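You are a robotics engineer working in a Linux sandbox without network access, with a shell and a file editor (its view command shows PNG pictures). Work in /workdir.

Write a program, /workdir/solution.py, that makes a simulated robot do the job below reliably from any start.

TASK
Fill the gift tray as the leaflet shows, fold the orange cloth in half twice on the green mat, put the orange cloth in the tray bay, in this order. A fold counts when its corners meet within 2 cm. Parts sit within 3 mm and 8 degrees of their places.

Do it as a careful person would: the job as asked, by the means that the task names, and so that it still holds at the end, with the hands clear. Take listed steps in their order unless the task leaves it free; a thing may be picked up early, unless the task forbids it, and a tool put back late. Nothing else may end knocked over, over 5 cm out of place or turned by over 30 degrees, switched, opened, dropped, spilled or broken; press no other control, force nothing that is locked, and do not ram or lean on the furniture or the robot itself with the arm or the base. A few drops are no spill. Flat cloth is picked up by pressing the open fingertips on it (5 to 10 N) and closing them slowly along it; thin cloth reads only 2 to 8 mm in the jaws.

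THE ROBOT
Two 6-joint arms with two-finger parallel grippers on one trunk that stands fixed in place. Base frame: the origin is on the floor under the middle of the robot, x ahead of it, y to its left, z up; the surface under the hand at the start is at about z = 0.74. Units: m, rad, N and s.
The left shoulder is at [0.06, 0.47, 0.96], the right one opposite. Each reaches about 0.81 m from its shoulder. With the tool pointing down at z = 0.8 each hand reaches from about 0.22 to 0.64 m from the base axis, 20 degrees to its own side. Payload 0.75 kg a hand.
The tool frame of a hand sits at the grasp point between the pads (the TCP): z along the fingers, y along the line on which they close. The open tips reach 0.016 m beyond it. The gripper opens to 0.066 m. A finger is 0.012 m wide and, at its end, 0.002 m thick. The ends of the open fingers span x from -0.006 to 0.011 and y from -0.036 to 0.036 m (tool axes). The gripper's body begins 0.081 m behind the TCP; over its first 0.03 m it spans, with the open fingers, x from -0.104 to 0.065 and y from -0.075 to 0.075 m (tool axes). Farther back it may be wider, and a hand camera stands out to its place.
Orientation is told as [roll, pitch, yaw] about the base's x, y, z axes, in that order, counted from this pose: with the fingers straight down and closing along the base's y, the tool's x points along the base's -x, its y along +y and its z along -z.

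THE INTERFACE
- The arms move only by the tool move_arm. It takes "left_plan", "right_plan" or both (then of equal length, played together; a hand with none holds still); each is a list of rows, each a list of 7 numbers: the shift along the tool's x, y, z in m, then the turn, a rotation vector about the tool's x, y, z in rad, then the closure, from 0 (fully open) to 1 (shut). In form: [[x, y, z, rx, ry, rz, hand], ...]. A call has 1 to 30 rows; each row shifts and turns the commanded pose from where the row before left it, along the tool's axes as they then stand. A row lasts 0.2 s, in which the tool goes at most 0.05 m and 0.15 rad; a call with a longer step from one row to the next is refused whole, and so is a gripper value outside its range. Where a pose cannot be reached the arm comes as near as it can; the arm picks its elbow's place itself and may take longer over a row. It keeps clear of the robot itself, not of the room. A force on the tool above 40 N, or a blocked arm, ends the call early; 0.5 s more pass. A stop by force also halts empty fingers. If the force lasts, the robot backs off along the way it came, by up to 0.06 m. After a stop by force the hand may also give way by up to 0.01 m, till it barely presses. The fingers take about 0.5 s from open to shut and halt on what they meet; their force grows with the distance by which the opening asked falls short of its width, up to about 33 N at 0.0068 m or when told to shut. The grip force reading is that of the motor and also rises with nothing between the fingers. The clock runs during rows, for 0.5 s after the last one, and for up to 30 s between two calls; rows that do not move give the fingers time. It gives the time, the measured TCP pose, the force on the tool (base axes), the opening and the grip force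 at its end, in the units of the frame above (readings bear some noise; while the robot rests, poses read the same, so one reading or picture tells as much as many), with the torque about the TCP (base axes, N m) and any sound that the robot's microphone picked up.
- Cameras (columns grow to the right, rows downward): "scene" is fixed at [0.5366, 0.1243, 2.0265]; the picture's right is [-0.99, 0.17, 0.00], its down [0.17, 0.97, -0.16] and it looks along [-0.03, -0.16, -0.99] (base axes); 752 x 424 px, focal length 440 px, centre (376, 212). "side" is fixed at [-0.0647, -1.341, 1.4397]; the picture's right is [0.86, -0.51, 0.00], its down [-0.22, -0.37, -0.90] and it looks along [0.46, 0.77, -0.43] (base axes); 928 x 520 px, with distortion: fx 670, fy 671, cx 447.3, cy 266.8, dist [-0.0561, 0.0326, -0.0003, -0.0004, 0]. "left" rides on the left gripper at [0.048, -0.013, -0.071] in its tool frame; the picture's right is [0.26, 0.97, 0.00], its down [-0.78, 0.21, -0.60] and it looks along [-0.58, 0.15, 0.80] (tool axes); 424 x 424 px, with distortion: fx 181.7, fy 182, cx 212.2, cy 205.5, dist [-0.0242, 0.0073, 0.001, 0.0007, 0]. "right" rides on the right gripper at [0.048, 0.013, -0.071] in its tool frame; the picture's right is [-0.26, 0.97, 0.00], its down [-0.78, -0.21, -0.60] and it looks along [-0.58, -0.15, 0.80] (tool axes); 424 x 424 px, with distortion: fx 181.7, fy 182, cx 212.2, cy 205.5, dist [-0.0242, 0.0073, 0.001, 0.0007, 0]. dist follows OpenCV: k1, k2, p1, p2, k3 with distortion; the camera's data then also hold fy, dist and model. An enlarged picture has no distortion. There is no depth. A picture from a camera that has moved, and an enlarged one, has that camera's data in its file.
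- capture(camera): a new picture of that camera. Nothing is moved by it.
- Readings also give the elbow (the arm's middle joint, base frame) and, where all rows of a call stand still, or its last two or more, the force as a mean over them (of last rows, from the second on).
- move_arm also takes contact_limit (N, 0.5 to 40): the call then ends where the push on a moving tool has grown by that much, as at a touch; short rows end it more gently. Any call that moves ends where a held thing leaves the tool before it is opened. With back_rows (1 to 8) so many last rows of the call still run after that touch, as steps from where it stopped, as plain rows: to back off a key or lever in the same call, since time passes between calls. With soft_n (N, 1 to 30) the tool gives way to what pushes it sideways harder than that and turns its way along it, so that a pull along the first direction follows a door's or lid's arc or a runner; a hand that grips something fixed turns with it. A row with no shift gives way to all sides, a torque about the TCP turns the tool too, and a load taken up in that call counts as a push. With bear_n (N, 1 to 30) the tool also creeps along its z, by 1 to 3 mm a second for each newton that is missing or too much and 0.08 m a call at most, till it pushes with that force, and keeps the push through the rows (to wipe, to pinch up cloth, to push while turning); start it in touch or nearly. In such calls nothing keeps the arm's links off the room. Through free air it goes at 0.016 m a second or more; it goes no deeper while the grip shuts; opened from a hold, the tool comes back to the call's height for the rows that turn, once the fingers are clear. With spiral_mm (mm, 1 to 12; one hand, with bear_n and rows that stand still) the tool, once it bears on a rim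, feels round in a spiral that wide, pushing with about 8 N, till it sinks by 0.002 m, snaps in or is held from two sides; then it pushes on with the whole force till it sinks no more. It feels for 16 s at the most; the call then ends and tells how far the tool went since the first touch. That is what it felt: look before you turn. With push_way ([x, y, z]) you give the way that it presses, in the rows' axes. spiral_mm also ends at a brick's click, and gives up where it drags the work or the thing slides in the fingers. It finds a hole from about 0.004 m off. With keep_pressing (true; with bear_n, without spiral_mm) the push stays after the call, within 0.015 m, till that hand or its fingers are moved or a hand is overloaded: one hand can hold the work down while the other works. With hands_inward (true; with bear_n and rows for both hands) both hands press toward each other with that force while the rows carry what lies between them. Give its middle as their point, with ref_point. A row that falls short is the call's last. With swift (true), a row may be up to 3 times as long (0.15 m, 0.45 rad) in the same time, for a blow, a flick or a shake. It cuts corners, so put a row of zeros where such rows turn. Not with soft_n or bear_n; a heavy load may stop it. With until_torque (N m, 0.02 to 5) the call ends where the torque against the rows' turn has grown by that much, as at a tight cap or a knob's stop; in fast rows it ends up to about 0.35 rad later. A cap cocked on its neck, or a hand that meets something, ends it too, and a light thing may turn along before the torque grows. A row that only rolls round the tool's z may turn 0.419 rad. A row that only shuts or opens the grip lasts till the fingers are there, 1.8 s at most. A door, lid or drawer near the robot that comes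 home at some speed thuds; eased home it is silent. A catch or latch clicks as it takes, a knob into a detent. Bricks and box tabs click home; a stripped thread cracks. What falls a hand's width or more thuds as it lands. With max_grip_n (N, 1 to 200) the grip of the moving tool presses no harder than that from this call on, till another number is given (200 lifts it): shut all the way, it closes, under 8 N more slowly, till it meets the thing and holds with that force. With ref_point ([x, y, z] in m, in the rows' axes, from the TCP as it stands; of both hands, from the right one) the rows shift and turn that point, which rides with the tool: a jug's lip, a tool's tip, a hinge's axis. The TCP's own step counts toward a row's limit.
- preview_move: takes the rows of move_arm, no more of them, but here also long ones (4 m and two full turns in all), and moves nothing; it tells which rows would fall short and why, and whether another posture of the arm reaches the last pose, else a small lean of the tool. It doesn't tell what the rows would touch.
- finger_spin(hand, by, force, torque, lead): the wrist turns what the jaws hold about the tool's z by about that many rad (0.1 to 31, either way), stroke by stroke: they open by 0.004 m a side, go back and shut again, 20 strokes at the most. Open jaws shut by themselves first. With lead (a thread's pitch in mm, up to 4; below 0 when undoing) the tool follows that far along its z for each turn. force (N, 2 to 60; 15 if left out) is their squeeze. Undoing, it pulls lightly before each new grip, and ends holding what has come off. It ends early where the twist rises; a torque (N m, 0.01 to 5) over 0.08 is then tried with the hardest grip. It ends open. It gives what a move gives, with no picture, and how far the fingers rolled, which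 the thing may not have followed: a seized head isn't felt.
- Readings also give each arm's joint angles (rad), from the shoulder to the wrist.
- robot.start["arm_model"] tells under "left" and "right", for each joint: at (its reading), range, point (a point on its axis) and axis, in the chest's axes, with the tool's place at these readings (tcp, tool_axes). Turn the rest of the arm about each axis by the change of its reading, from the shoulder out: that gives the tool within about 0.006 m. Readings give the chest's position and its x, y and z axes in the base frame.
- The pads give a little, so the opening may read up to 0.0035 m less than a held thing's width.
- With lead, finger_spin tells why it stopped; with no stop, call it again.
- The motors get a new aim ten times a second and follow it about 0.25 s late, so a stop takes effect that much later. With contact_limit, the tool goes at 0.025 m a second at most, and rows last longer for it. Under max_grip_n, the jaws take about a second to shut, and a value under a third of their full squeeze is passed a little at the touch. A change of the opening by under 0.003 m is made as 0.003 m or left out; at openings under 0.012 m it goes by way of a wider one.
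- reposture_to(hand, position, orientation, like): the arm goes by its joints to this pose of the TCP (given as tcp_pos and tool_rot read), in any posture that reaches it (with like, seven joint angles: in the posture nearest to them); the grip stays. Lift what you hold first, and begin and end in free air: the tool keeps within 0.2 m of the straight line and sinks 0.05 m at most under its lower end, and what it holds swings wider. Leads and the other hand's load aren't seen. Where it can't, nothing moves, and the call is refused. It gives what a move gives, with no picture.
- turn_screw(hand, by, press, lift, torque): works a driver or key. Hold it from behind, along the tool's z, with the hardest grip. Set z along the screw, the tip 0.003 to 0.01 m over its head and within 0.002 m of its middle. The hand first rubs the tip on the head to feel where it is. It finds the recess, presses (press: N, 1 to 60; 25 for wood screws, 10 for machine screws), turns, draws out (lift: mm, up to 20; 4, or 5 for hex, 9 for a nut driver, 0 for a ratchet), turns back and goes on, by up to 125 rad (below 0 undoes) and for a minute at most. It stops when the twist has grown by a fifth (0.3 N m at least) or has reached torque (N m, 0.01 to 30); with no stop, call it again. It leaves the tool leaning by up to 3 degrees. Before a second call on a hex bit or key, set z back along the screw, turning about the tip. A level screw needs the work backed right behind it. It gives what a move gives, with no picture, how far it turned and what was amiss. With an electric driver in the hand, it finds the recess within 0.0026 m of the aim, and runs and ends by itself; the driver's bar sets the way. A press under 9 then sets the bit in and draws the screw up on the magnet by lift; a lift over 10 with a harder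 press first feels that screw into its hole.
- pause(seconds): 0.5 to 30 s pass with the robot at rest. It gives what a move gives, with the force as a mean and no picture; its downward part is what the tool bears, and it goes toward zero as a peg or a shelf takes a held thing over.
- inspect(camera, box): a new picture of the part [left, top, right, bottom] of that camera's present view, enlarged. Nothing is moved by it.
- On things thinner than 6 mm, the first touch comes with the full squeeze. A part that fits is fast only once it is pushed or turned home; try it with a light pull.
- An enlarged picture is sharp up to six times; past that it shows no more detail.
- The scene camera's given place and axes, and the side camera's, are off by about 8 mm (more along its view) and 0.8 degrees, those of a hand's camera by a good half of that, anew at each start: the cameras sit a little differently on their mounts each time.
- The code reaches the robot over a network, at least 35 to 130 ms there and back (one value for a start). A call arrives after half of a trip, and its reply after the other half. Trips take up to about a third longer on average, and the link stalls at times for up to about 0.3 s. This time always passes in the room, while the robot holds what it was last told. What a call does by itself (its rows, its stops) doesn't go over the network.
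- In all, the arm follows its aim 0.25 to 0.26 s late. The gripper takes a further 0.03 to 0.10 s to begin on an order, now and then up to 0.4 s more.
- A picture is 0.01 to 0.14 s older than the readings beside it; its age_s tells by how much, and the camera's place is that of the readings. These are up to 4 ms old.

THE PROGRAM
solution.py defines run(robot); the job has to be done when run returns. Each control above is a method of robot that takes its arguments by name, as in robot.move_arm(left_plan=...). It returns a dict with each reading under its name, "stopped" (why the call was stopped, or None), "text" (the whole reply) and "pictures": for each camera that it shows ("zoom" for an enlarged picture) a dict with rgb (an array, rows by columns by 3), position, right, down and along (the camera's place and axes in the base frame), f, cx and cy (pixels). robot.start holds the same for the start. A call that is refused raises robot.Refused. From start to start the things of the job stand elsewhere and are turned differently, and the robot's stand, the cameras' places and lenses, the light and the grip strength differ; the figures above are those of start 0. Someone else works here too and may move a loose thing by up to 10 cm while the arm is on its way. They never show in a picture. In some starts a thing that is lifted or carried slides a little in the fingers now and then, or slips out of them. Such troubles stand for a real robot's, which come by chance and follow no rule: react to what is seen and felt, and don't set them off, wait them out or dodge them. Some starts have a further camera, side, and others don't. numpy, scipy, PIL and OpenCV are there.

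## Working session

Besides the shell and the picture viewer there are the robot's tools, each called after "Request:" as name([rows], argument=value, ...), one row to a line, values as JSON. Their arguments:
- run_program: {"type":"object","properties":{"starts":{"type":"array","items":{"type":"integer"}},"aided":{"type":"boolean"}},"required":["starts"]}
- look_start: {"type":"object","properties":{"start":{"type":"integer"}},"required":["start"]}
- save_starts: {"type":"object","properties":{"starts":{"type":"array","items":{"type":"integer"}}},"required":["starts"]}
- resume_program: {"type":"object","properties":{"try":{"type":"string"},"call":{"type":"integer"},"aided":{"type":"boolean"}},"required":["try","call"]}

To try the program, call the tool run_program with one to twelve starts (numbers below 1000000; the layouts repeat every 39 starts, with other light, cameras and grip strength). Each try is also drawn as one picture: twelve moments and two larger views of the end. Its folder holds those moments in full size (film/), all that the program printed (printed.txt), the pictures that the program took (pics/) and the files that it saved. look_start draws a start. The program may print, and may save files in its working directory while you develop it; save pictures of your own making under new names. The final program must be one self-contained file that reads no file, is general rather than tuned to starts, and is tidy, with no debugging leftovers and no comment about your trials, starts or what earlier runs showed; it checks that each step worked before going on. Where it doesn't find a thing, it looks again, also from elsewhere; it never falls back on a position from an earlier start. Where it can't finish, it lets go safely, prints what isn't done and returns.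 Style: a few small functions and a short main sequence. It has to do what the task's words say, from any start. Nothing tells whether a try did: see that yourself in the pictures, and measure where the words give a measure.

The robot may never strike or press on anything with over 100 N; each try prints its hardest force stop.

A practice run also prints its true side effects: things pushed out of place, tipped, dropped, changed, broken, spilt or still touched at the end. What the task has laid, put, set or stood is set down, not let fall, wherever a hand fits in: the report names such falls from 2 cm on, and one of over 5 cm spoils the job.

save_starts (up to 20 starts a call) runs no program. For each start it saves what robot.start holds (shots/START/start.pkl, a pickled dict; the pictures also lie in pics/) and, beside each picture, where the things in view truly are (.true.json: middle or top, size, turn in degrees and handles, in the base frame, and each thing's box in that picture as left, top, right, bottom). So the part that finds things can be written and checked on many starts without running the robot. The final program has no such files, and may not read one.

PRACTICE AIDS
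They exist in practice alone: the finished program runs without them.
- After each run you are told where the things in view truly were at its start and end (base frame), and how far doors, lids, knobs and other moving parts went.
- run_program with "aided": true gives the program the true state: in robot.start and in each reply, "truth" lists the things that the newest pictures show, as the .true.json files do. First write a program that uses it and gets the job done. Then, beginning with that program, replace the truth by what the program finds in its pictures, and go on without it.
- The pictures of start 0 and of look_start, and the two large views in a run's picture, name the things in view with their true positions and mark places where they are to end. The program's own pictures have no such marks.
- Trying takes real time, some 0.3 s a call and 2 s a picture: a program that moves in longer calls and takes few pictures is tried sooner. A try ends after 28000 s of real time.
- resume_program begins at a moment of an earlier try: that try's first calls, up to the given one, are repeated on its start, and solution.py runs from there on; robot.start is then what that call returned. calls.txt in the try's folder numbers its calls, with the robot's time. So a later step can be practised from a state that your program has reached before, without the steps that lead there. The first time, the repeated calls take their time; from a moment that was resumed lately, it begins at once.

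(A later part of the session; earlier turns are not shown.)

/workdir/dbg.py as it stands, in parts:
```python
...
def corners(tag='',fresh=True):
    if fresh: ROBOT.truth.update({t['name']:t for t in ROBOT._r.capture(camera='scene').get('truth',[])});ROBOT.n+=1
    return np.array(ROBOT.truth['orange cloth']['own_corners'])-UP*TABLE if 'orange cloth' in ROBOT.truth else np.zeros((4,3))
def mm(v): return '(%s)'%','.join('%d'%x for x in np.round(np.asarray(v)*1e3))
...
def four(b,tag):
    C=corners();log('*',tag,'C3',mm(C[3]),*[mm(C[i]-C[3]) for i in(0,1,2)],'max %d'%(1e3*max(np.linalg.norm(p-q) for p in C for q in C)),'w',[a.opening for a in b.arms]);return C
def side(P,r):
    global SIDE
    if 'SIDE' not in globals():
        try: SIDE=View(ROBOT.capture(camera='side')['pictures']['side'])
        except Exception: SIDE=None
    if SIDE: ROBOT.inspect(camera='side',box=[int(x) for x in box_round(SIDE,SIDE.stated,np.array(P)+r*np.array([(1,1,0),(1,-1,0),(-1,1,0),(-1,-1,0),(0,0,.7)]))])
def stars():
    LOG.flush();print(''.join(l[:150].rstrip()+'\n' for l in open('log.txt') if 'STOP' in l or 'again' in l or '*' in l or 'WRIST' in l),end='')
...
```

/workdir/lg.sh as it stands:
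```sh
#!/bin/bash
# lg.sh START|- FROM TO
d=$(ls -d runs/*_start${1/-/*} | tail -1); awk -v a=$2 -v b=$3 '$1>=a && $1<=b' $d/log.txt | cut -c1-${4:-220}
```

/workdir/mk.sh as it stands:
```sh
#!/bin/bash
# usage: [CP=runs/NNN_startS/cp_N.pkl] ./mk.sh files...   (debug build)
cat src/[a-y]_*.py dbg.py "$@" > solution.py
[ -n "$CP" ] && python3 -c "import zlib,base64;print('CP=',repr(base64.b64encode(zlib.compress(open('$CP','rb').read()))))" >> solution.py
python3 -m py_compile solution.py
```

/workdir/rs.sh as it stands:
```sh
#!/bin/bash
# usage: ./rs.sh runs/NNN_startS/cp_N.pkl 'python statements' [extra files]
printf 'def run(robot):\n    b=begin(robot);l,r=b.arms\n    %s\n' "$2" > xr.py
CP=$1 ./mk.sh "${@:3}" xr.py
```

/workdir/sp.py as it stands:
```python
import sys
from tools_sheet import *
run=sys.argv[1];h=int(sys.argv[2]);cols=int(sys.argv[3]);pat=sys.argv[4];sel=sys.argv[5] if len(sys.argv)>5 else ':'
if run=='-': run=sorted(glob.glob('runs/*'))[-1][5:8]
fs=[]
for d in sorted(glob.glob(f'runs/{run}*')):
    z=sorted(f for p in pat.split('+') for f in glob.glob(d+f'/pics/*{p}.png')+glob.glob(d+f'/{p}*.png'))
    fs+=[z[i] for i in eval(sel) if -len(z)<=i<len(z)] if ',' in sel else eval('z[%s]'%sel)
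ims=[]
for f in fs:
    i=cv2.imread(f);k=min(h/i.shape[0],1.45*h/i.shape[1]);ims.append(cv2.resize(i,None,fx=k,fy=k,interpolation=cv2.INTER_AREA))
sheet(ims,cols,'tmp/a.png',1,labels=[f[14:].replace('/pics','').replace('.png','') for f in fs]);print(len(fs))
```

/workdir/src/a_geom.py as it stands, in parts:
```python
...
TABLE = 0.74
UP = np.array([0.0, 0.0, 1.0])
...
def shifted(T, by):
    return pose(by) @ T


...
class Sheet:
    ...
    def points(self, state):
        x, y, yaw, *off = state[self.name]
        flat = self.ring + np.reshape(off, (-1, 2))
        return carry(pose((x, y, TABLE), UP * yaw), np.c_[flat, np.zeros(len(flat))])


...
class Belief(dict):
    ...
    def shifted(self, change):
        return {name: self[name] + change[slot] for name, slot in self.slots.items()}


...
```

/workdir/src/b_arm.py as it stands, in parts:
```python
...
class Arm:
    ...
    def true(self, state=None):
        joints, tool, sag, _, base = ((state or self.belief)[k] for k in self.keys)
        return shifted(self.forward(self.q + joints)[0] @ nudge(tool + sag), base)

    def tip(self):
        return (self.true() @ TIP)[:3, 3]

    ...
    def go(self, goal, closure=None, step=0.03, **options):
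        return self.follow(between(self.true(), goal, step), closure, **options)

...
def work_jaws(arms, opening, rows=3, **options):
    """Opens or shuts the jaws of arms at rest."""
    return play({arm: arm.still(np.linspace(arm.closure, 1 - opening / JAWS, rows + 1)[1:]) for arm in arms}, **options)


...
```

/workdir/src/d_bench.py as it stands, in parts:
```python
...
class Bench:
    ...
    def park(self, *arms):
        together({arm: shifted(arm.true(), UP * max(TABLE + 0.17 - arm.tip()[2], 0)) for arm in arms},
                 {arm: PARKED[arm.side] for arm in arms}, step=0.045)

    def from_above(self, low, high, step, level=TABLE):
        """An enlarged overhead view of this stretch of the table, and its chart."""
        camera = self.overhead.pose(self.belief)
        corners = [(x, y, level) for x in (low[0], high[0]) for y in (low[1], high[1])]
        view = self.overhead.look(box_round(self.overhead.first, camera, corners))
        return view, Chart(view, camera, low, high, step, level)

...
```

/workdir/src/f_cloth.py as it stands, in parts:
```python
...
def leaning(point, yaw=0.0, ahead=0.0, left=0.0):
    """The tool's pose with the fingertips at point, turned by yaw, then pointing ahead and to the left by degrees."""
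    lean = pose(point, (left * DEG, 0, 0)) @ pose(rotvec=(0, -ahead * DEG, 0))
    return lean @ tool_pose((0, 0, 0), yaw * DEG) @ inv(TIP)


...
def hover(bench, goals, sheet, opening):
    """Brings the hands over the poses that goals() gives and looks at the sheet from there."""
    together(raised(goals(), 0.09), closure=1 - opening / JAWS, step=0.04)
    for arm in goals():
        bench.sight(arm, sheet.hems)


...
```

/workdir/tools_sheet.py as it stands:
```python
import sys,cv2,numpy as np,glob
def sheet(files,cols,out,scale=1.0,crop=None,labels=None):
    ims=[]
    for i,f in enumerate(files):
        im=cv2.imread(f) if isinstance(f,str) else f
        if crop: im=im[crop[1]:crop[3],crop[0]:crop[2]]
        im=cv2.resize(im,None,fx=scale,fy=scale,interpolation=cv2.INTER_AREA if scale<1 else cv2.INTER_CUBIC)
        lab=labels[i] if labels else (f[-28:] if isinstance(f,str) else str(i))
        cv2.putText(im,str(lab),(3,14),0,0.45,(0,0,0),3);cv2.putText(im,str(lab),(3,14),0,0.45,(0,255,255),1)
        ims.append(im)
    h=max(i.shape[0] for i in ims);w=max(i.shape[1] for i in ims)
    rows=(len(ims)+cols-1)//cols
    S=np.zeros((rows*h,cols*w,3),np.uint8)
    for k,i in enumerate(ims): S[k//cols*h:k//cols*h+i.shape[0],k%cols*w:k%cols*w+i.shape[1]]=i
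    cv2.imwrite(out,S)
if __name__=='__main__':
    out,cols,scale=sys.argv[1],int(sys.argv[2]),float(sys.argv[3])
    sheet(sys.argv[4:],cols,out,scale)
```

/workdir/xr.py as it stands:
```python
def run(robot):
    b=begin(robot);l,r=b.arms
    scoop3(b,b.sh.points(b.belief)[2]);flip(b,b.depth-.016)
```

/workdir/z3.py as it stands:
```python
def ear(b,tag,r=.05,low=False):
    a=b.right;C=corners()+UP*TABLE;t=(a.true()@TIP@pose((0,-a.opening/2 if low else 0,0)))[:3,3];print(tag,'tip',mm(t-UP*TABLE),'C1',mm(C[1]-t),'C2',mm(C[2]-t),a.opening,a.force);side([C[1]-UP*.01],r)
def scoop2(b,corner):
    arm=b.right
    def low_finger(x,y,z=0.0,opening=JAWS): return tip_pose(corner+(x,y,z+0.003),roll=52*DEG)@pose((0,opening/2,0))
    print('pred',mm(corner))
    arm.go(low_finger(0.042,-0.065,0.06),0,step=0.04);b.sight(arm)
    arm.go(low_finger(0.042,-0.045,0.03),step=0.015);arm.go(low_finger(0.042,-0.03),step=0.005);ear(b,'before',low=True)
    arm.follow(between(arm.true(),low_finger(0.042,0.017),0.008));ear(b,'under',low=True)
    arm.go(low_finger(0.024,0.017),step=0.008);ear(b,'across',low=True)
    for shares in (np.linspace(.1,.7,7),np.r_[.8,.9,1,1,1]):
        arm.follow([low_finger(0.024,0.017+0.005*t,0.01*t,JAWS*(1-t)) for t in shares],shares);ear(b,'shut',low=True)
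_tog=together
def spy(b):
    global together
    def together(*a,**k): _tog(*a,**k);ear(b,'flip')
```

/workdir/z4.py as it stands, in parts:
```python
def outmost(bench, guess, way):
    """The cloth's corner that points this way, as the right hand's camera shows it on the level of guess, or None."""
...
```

Request:
resume_program(try="081_start1", call=203, aided=true)

```text
start 1: the program ran to its end; ended at 363 s after 48 calls; force stops 0; side effects: none; picture: runs/093_start1/film.png
truly, at the start (base frame, m): incense stand middle [0.493, -0.096, 0.757], turned 58.0 degrees; blue powder jar middle [0.398, -0.11, 0.765], turned -89.0 degrees; brass bell middle [0.353, -0.034, 0.779], turned 152.0 degrees; green powder jar middle [0.579, -0.018, 0.765], turned -121.0 degrees; brass candlestick middle [0.477, -0.012, 0.763], turned -71.0 degrees; white candle middle [0.261, -0.127, 0.765], turned -165.0 degrees; stubby incense stick middle [0.26, -0.024, 0.758], turned -95.0 degrees; orange cloth middle [0.484, 0.206, 0.742], its own corners [[0.321, 0.377, 0.74], [0.307, 0.048, 0.74], [0.647, 0.033, 0.74], [0.661, 0.363, 0.74]], 100% lying open; green mat top [0.547, 0.02, 0.74], turned -90.0 degrees; tray bay top [0.365, -0.285, 0.745], turned -90.0 degrees; red-lined gift tray middle [0.396, -0.285, 0.752], turned -90.0 degrees
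truly, at the end (base frame, m): incense stand middle [0.511, -0.191, 0.769], turned 57.0 degrees; blue powder jar middle [0.511, -0.232, 0.777], turned -80.0 degrees; brass bell middle [0.513, -0.283, 0.791], turned 151.0 degrees; green powder jar middle [0.511, -0.331, 0.777], turned 148.0 degrees; brass candlestick middle [0.512, -0.377, 0.775], turned -56.0 degrees; white candle middle [0.513, -0.377, 0.807], turned -166.0 degrees; stubby incense stick middle [0.512, -0.191, 0.792], turned -96.0 degrees; orange cloth middle [0.376, -0.003, 0.746], its own corners [[0.311, 0.067, 0.741], [0.315, 0.072, 0.742], [0.301, 0.068, 0.742], [0.305, 0.06, 0.74]], 21% lying open; green mat top [0.547, 0.02, 0.74], turned -90.0 degrees; tray bay top [0.365, -0.285, 0.745], turned -90.0 degrees; gold parcel middle [0.337, -0.675, 0.757], turned -85.0 degrees; wick packet middle [0.447, -0.675, 0.755], turned -93.0 degrees; teal box lid flap middle [0.412, -0.783, 0.741], turned to 0.0 degrees (shut 90.0, open 0.0); teal box left lid wing middle [0.276, -0.896, 0.741], turned to 0.0 degrees (shut 90.0, open 0.0); teal box lid middle [0.412, -0.899, 0.741], turned to 0.0 degrees (shut 90.0, open 0.0)
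truly, parts that move: teal box lid flap turns from 90 (shut) to 0 (open) degrees: 0 at the start, 0 to 0 on the way, 0 at the end; teal box left lid wing turns from 90 (shut) to 0 (open) degrees: 0 at the start, 0 to 0 on the way, 0 at the end; teal box lid turns from 90 (shut) to 0 (open) degrees: 0 at the start, 0 to 0 on the way, 0 at the end
pred (-18,-4,-7) p (1,-6,-7) q (0,-6,-7) tri (0,-7,-5) C2 (-7,-11,-1) z (15,14)
before tip (380,-69,4) C1 (-35,31,11) C2 (-42,20,10) 0.0661 [-5.  -4.7  4.1]
under tip (380,-26,4) C1 (-35,-12,11) C2 (-42,-23,11) 0.0661 [-5.8 -5.2  3.3]
across tip (365,-27,2) C1 (-20,-12,13) C2 (-27,-22,13) 0.0658 [ 7.8  5.  -5.9]
shut tip (354,-16,17) C1 (-13,-20,16) C2 (-20,-26,20) 0.0017 [1.1 2.4 3.3]
span 0.09470069248436591
seen (14,6) seen (14,6) laid tip (333,40,22) C1 (-16,4,14) C2 (-26,3,9) 0.0017 [ -3.1 -14.5   4.4]
untwisted tip (328,47,13) C1 (-7,2,17) C2 (-20,1,17) 0.0017 [ -8.6 -16.7   1.5]
open tip (327,47,11) C1 (-13,11,15) C2 (-26,9,12) 0.0196 [ 6.2 11.5 -1.4]
swept tip (329,76,13) C1 (-14,-4,-11) C2 (-28,-8,-11) 0.0196 [ -7.4 -14.8   3.6]
fell (-13,25) (-27,21)
247 WRIST right 69 0.62 [-40. -22. 124.  -0.  78. -40.]
249 * FOLD2 C3 (305,60,0) (6,7,1) (10,12,2) (-4,8,2) max 15 w [0.0199, 0.0196]
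```

```bash
cd /workdir; ./lg.sh 1 222 240 330 | grep ARM | sed 's/ q .*bias//'; python3 sp.py - 340 3 zoom -6:
```

```text
224 ARM r tip (310,-135,895) str 0.402 aim 0.403 [-0.2 -0.7 -0.5  0.5  0.3 -0.7] []
224 ARM l tip (400,-137,902) str 0.575 aim 0.577 [-0.4 -0.8 -0.5  0.2  0.1 -0. ] []
226 ARM r tip (325,-12,778) str 0.545 aim 0.548 [ 0.4 -0.6 -1.   0.2  0.4 -0.4] []
226 ARM l tip (416,-8,773) str 0.491 aim 0.491 [-0.6 -1.6 -0.3 -0.1  0.4  0.3] []
229 ARM r tip (331,24,770) str 0.571 aim 0.574 [ 0.4 -0.6 -1.   0.1  0.2 -0. ] []
229 ARM l tip (425,25,771) str 0.477 aim 0.476 [-0.4 -1.7 -0.   0.2 -0.3  0. ] []
232 ARM r tip (333,40,762) str 0.577 aim 0.579 [ 0.5 -0.7 -0.8  0.3  0.4 -0.4] []
232 ARM l tip (427,41,763) str 0.466 aim 0.466 [-0.4 -1.4 -0.5 -0.5  0.3  1. ] []
235 ARM l tip (431,45,764) str 0.465 aim 0.466 [ 0.1 -1.2 -0.8 -0.7  0.6  1.1] []
236 ARM l tip (429,46,812) str 0.465 aim 0.466 [ 0.2 -1.3 -0.6  0.1 -0.2  0. ] []
237 ARM l tip (248,449,984) str 0.303 aim 0.308 [-0.5  0.2 -1.4 -0.1  1.3 -0.2] []
238 ARM r tip (328,47,753) str 0.595 aim 0.596 [ 0.1 -0.9 -0.3  0.4 -0.  -0.1] []
6
```

View /workdir/tmp/a.png

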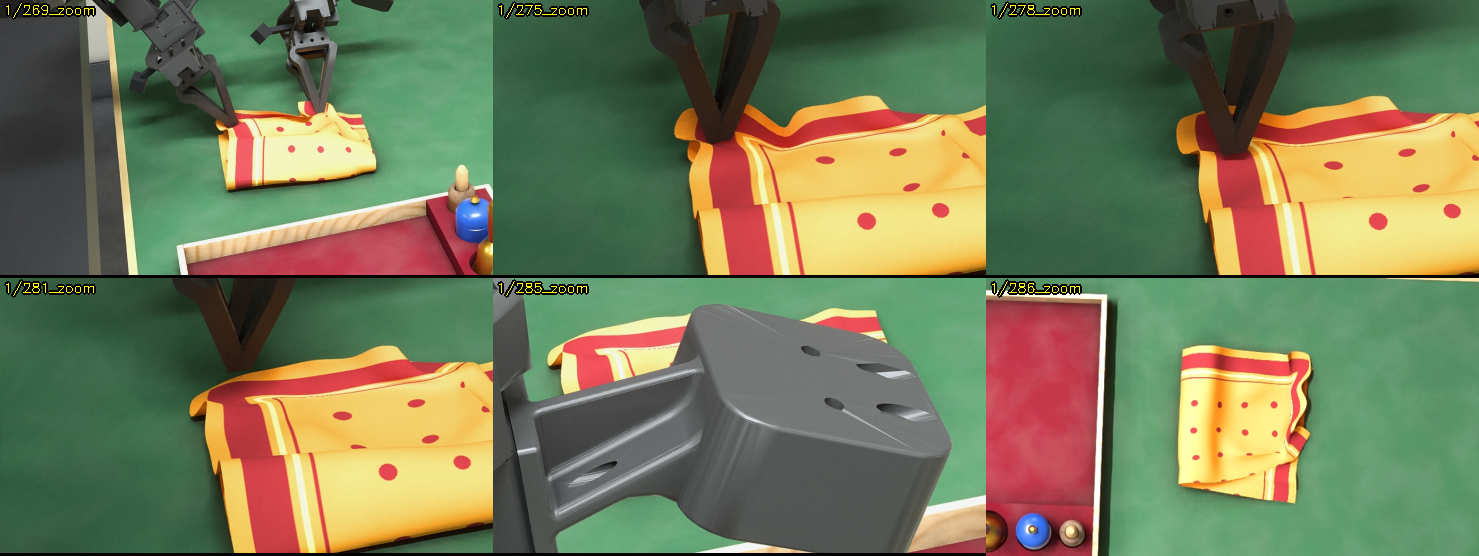

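```bash
cd /workdir; cat > z6.py <<'EOF'
def lift2(b,sheet,end,out=.012,opening=.036):
    arm,end=b.left,np.r_[end[:2],TABLE]+(out,0,0)
    arm.go(leaning(end+(0,0.1,0.1),0,0,-10),step=0.045);side([end],.06)
    hover(b,lambda:{arm:leaning(end,90,0,-20)},sheet,opening)
    print('end',mm(end),'far right',mm(sheet.points(b.belief)[4]-end),'near',mm(sheet.points(b.belief)[2]-end))
    arm.go(leaning(end+UP*0.019,90,0,-20),step=0.015);arm.go(leaning(end+UP*0.007,90,0,-20),step=0.004);side([end],.06)
    work_jaws([arm],0,8);side([end],.06);print(arm.opening)
    arm.go(leaning(end+(-0.025,0.01,0.08),90,0,-20),step=0.012);side([end+UP*.05],.08)
def flip(b,dx=.014,short=.026,low=.012,sweep=.03,pitch=30,pull=.012):
    left,right=b.arms
    def hands(x,y,height,sd,ahead=pitch,rise=0.0,yaw=0,left_side=-42,back=0,more=0):
        return {right:leaning((x,y,TABLE+height),0,ahead,sd),left:leaning((x+np.sqrt(span**2-rise**2)+more,y,TABLE+height+rise),yaw,back,left_side)}
    span=np.linalg.norm(left.tip()-right.tip());print('span',span);x,y=right.tip()[:2];corner=np.array([0.31,0.052,TABLE+.002])
    together(hands((x+.31)/2,y-0.015,0.065,28,-3,0.04,65,-35),hands(.31,(y-0.135)/2,0.12,8,8,0.02,30),hands(.31,-0.135,0.155,-2,22,0,0,-45),step=0.012)
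    b.robot.pause(seconds=2)
    together(*[hands(corner[0]+dx,corner[1]-s,height,sd) for s,height,sd in((0.16,0.115,-5),(0.11,0.07,-15),(0.06,0.04,-20))],step=0.012)
    for s,height,sd,back in((short+.015,0.03,-17,-10),(short,0.022,-14,-25)):
        seen=outmost(b,corner,(-1,1,0));corner=corner if seen is None else seen
        C=corners();print('seen',seen is not None and mm((seen-C[3])[:2]),end=' ')
        together(hands(corner[0]+dx,corner[1]-s,height,sd,back=back,left_side=-35),step=0.012)
    p=np.r_[left.tip()[:2],TABLE+.012];left.go(leaning(p+(pull,0,0),0,-25,-35),step=.008);side([p],.07);print(left.force,mm(left.tip()-p))
    work_jaws([left],0.01,2);left.go(leaning(p+(pull+.035,0.01,0),0,-15,-35),step=.008);side([p],.07)
    left.go(shifted(left.true(),UP*.05),step=.01);b.park(left)
    at=np.r_[corner[:2]+(dx,-short+.005),TABLE+low];right.go(leaning(at,0,0,-4),step=.008);t=right.tip()
    work_jaws([right],0.02,3)
    right.go(leaning(at+(0,sweep,0),0,0,6),step=.008)
    right.go(leaning(at+(0,sweep-.02,.05),0,0,6),step=.01);C=four(b,'FOLD2');side([C[3]+(.07,-.07,TABLE)],.09);b.park(right);print('fell',mm((C[1]-t)[:2]),mm((C[2]-t)[:2]));b.from_above((.24,-.17),(.52,.14),.01);stars()
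EOF
sed -i "s/;ear(b,'\(before\|under\|across\)',.1,low=True)//" z4.py
./rs.sh runs/081_start1/cp_195.pkl 'sh=find_cloth(b);b.last=None;lift2(b,sh,b.end,.018);scoop3(b,sh.points(b.belief)[2]);flip(b)' z3.py z4.py z6.py
```

```text
(no output)
```

Request:
resume_program(try="081_start1", call=195, aided=true)

```text
start 1: the program ran to its end; ended at 363 s after 50 calls; force stops 0; side effects: none; picture: runs/094_start1/film.png
truly, at the start (base frame, m): incense stand middle [0.493, -0.096, 0.757], turned 58.0 degrees; blue powder jar middle [0.398, -0.11, 0.765], turned -89.0 degrees; brass bell middle [0.353, -0.034, 0.779], turned 152.0 degrees; green powder jar middle [0.579, -0.018, 0.765], turned -121.0 degrees; brass candlestick middle [0.477, -0.012, 0.763], turned -71.0 degrees; white candle middle [0.261, -0.127, 0.765], turned -165.0 degrees; stubby incense stick middle [0.26, -0.024, 0.758], turned -95.0 degrees; orange cloth middle [0.484, 0.206, 0.742], its own corners [[0.321, 0.377, 0.74], [0.307, 0.048, 0.74], [0.647, 0.033, 0.74], [0.661, 0.363, 0.74]], 100% lying open; green mat top [0.547, 0.02, 0.74], turned -90.0 degrees; tray bay top [0.365, -0.285, 0.745], turned -90.0 degrees; red-lined gift tray middle [0.396, -0.285, 0.752], turned -90.0 degrees
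truly, at the end (base frame, m): incense stand middle [0.511, -0.191, 0.769], turned 57.0 degrees; blue powder jar middle [0.511, -0.232, 0.777], turned -80.0 degrees; brass bell middle [0.513, -0.283, 0.791], turned 151.0 degrees; green powder jar middle [0.511, -0.331, 0.777], turned 148.0 degrees; brass candlestick middle [0.512, -0.377, 0.775], turned -56.0 degrees; white candle middle [0.513, -0.377, 0.807], turned -166.0 degrees; stubby incense stick middle [0.512, -0.191, 0.792], turned -96.0 degrees; orange cloth middle [0.395, 0.022, 0.746], its own corners [[0.342, 0.104, 0.74], [0.309, 0.08, 0.745], [0.299, 0.071, 0.743], [0.333, 0.089, 0.74]], 24% lying open; green mat top [0.547, 0.02, 0.74], turned -90.0 degrees; tray bay top [0.365, -0.285, 0.745], turned -90.0 degrees; gold parcel middle [0.337, -0.675, 0.757], turned -85.0 degrees; wick packet middle [0.447, -0.675, 0.755], turned -93.0 degrees; teal box lid flap middle [0.412, -0.783, 0.741], turned to 0.0 degrees (shut 90.0, open 0.0); teal box left lid wing middle [0.276, -0.896, 0.741], turned to 0.0 degrees (shut 90.0, open 0.0); teal box lid middle [0.412, -0.899, 0.741], turned to 0.0 degrees (shut 90.0, open 0.0)
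truly, parts that move: teal box lid flap turns from 90 (shut) to 0 (open) degrees: 0 at the start, 0 to 0 on the way, 0 at the end; teal box left lid wing turns from 90 (shut) to 0 (open) degrees: 0 at the start, 0 to 0 on the way, 0 at the end; teal box lid turns from 90 (shut) to 0 (open) degrees: 0 at the start, 0 to 0 on the way, 0 at the end
end (467,4,740) far right (-8,-23,0) near (-148,-46,0)
0.0017
pred (-1,-2,-5) p (6,-4,-5) q (5,-4,-5) tri (5,-5,-3) C2 (-2,-9,0) z (13,13)
shut tip (343,-17,17) C1 (-18,-18,14) C2 (-20,-26,16) 0.0017 [1.1 2.6 3. ]
span 0.11802695986279568
seen False seen (15,8) [-13.4   8.3   6.4] (8,-5,2)
fell (-18,27) (-28,18)
242 * FOLD2 C3 (333,89,0) (9,15,0) (-24,-9,6) (-34,-18,3) max 54 w [0.0092, 0.0199]
```

```bash
cd /workdir; python3 sp.py - 290 4 zoom "-9,-8,-7,-6,-4,-3,-2,-1"
```

```text
8
```

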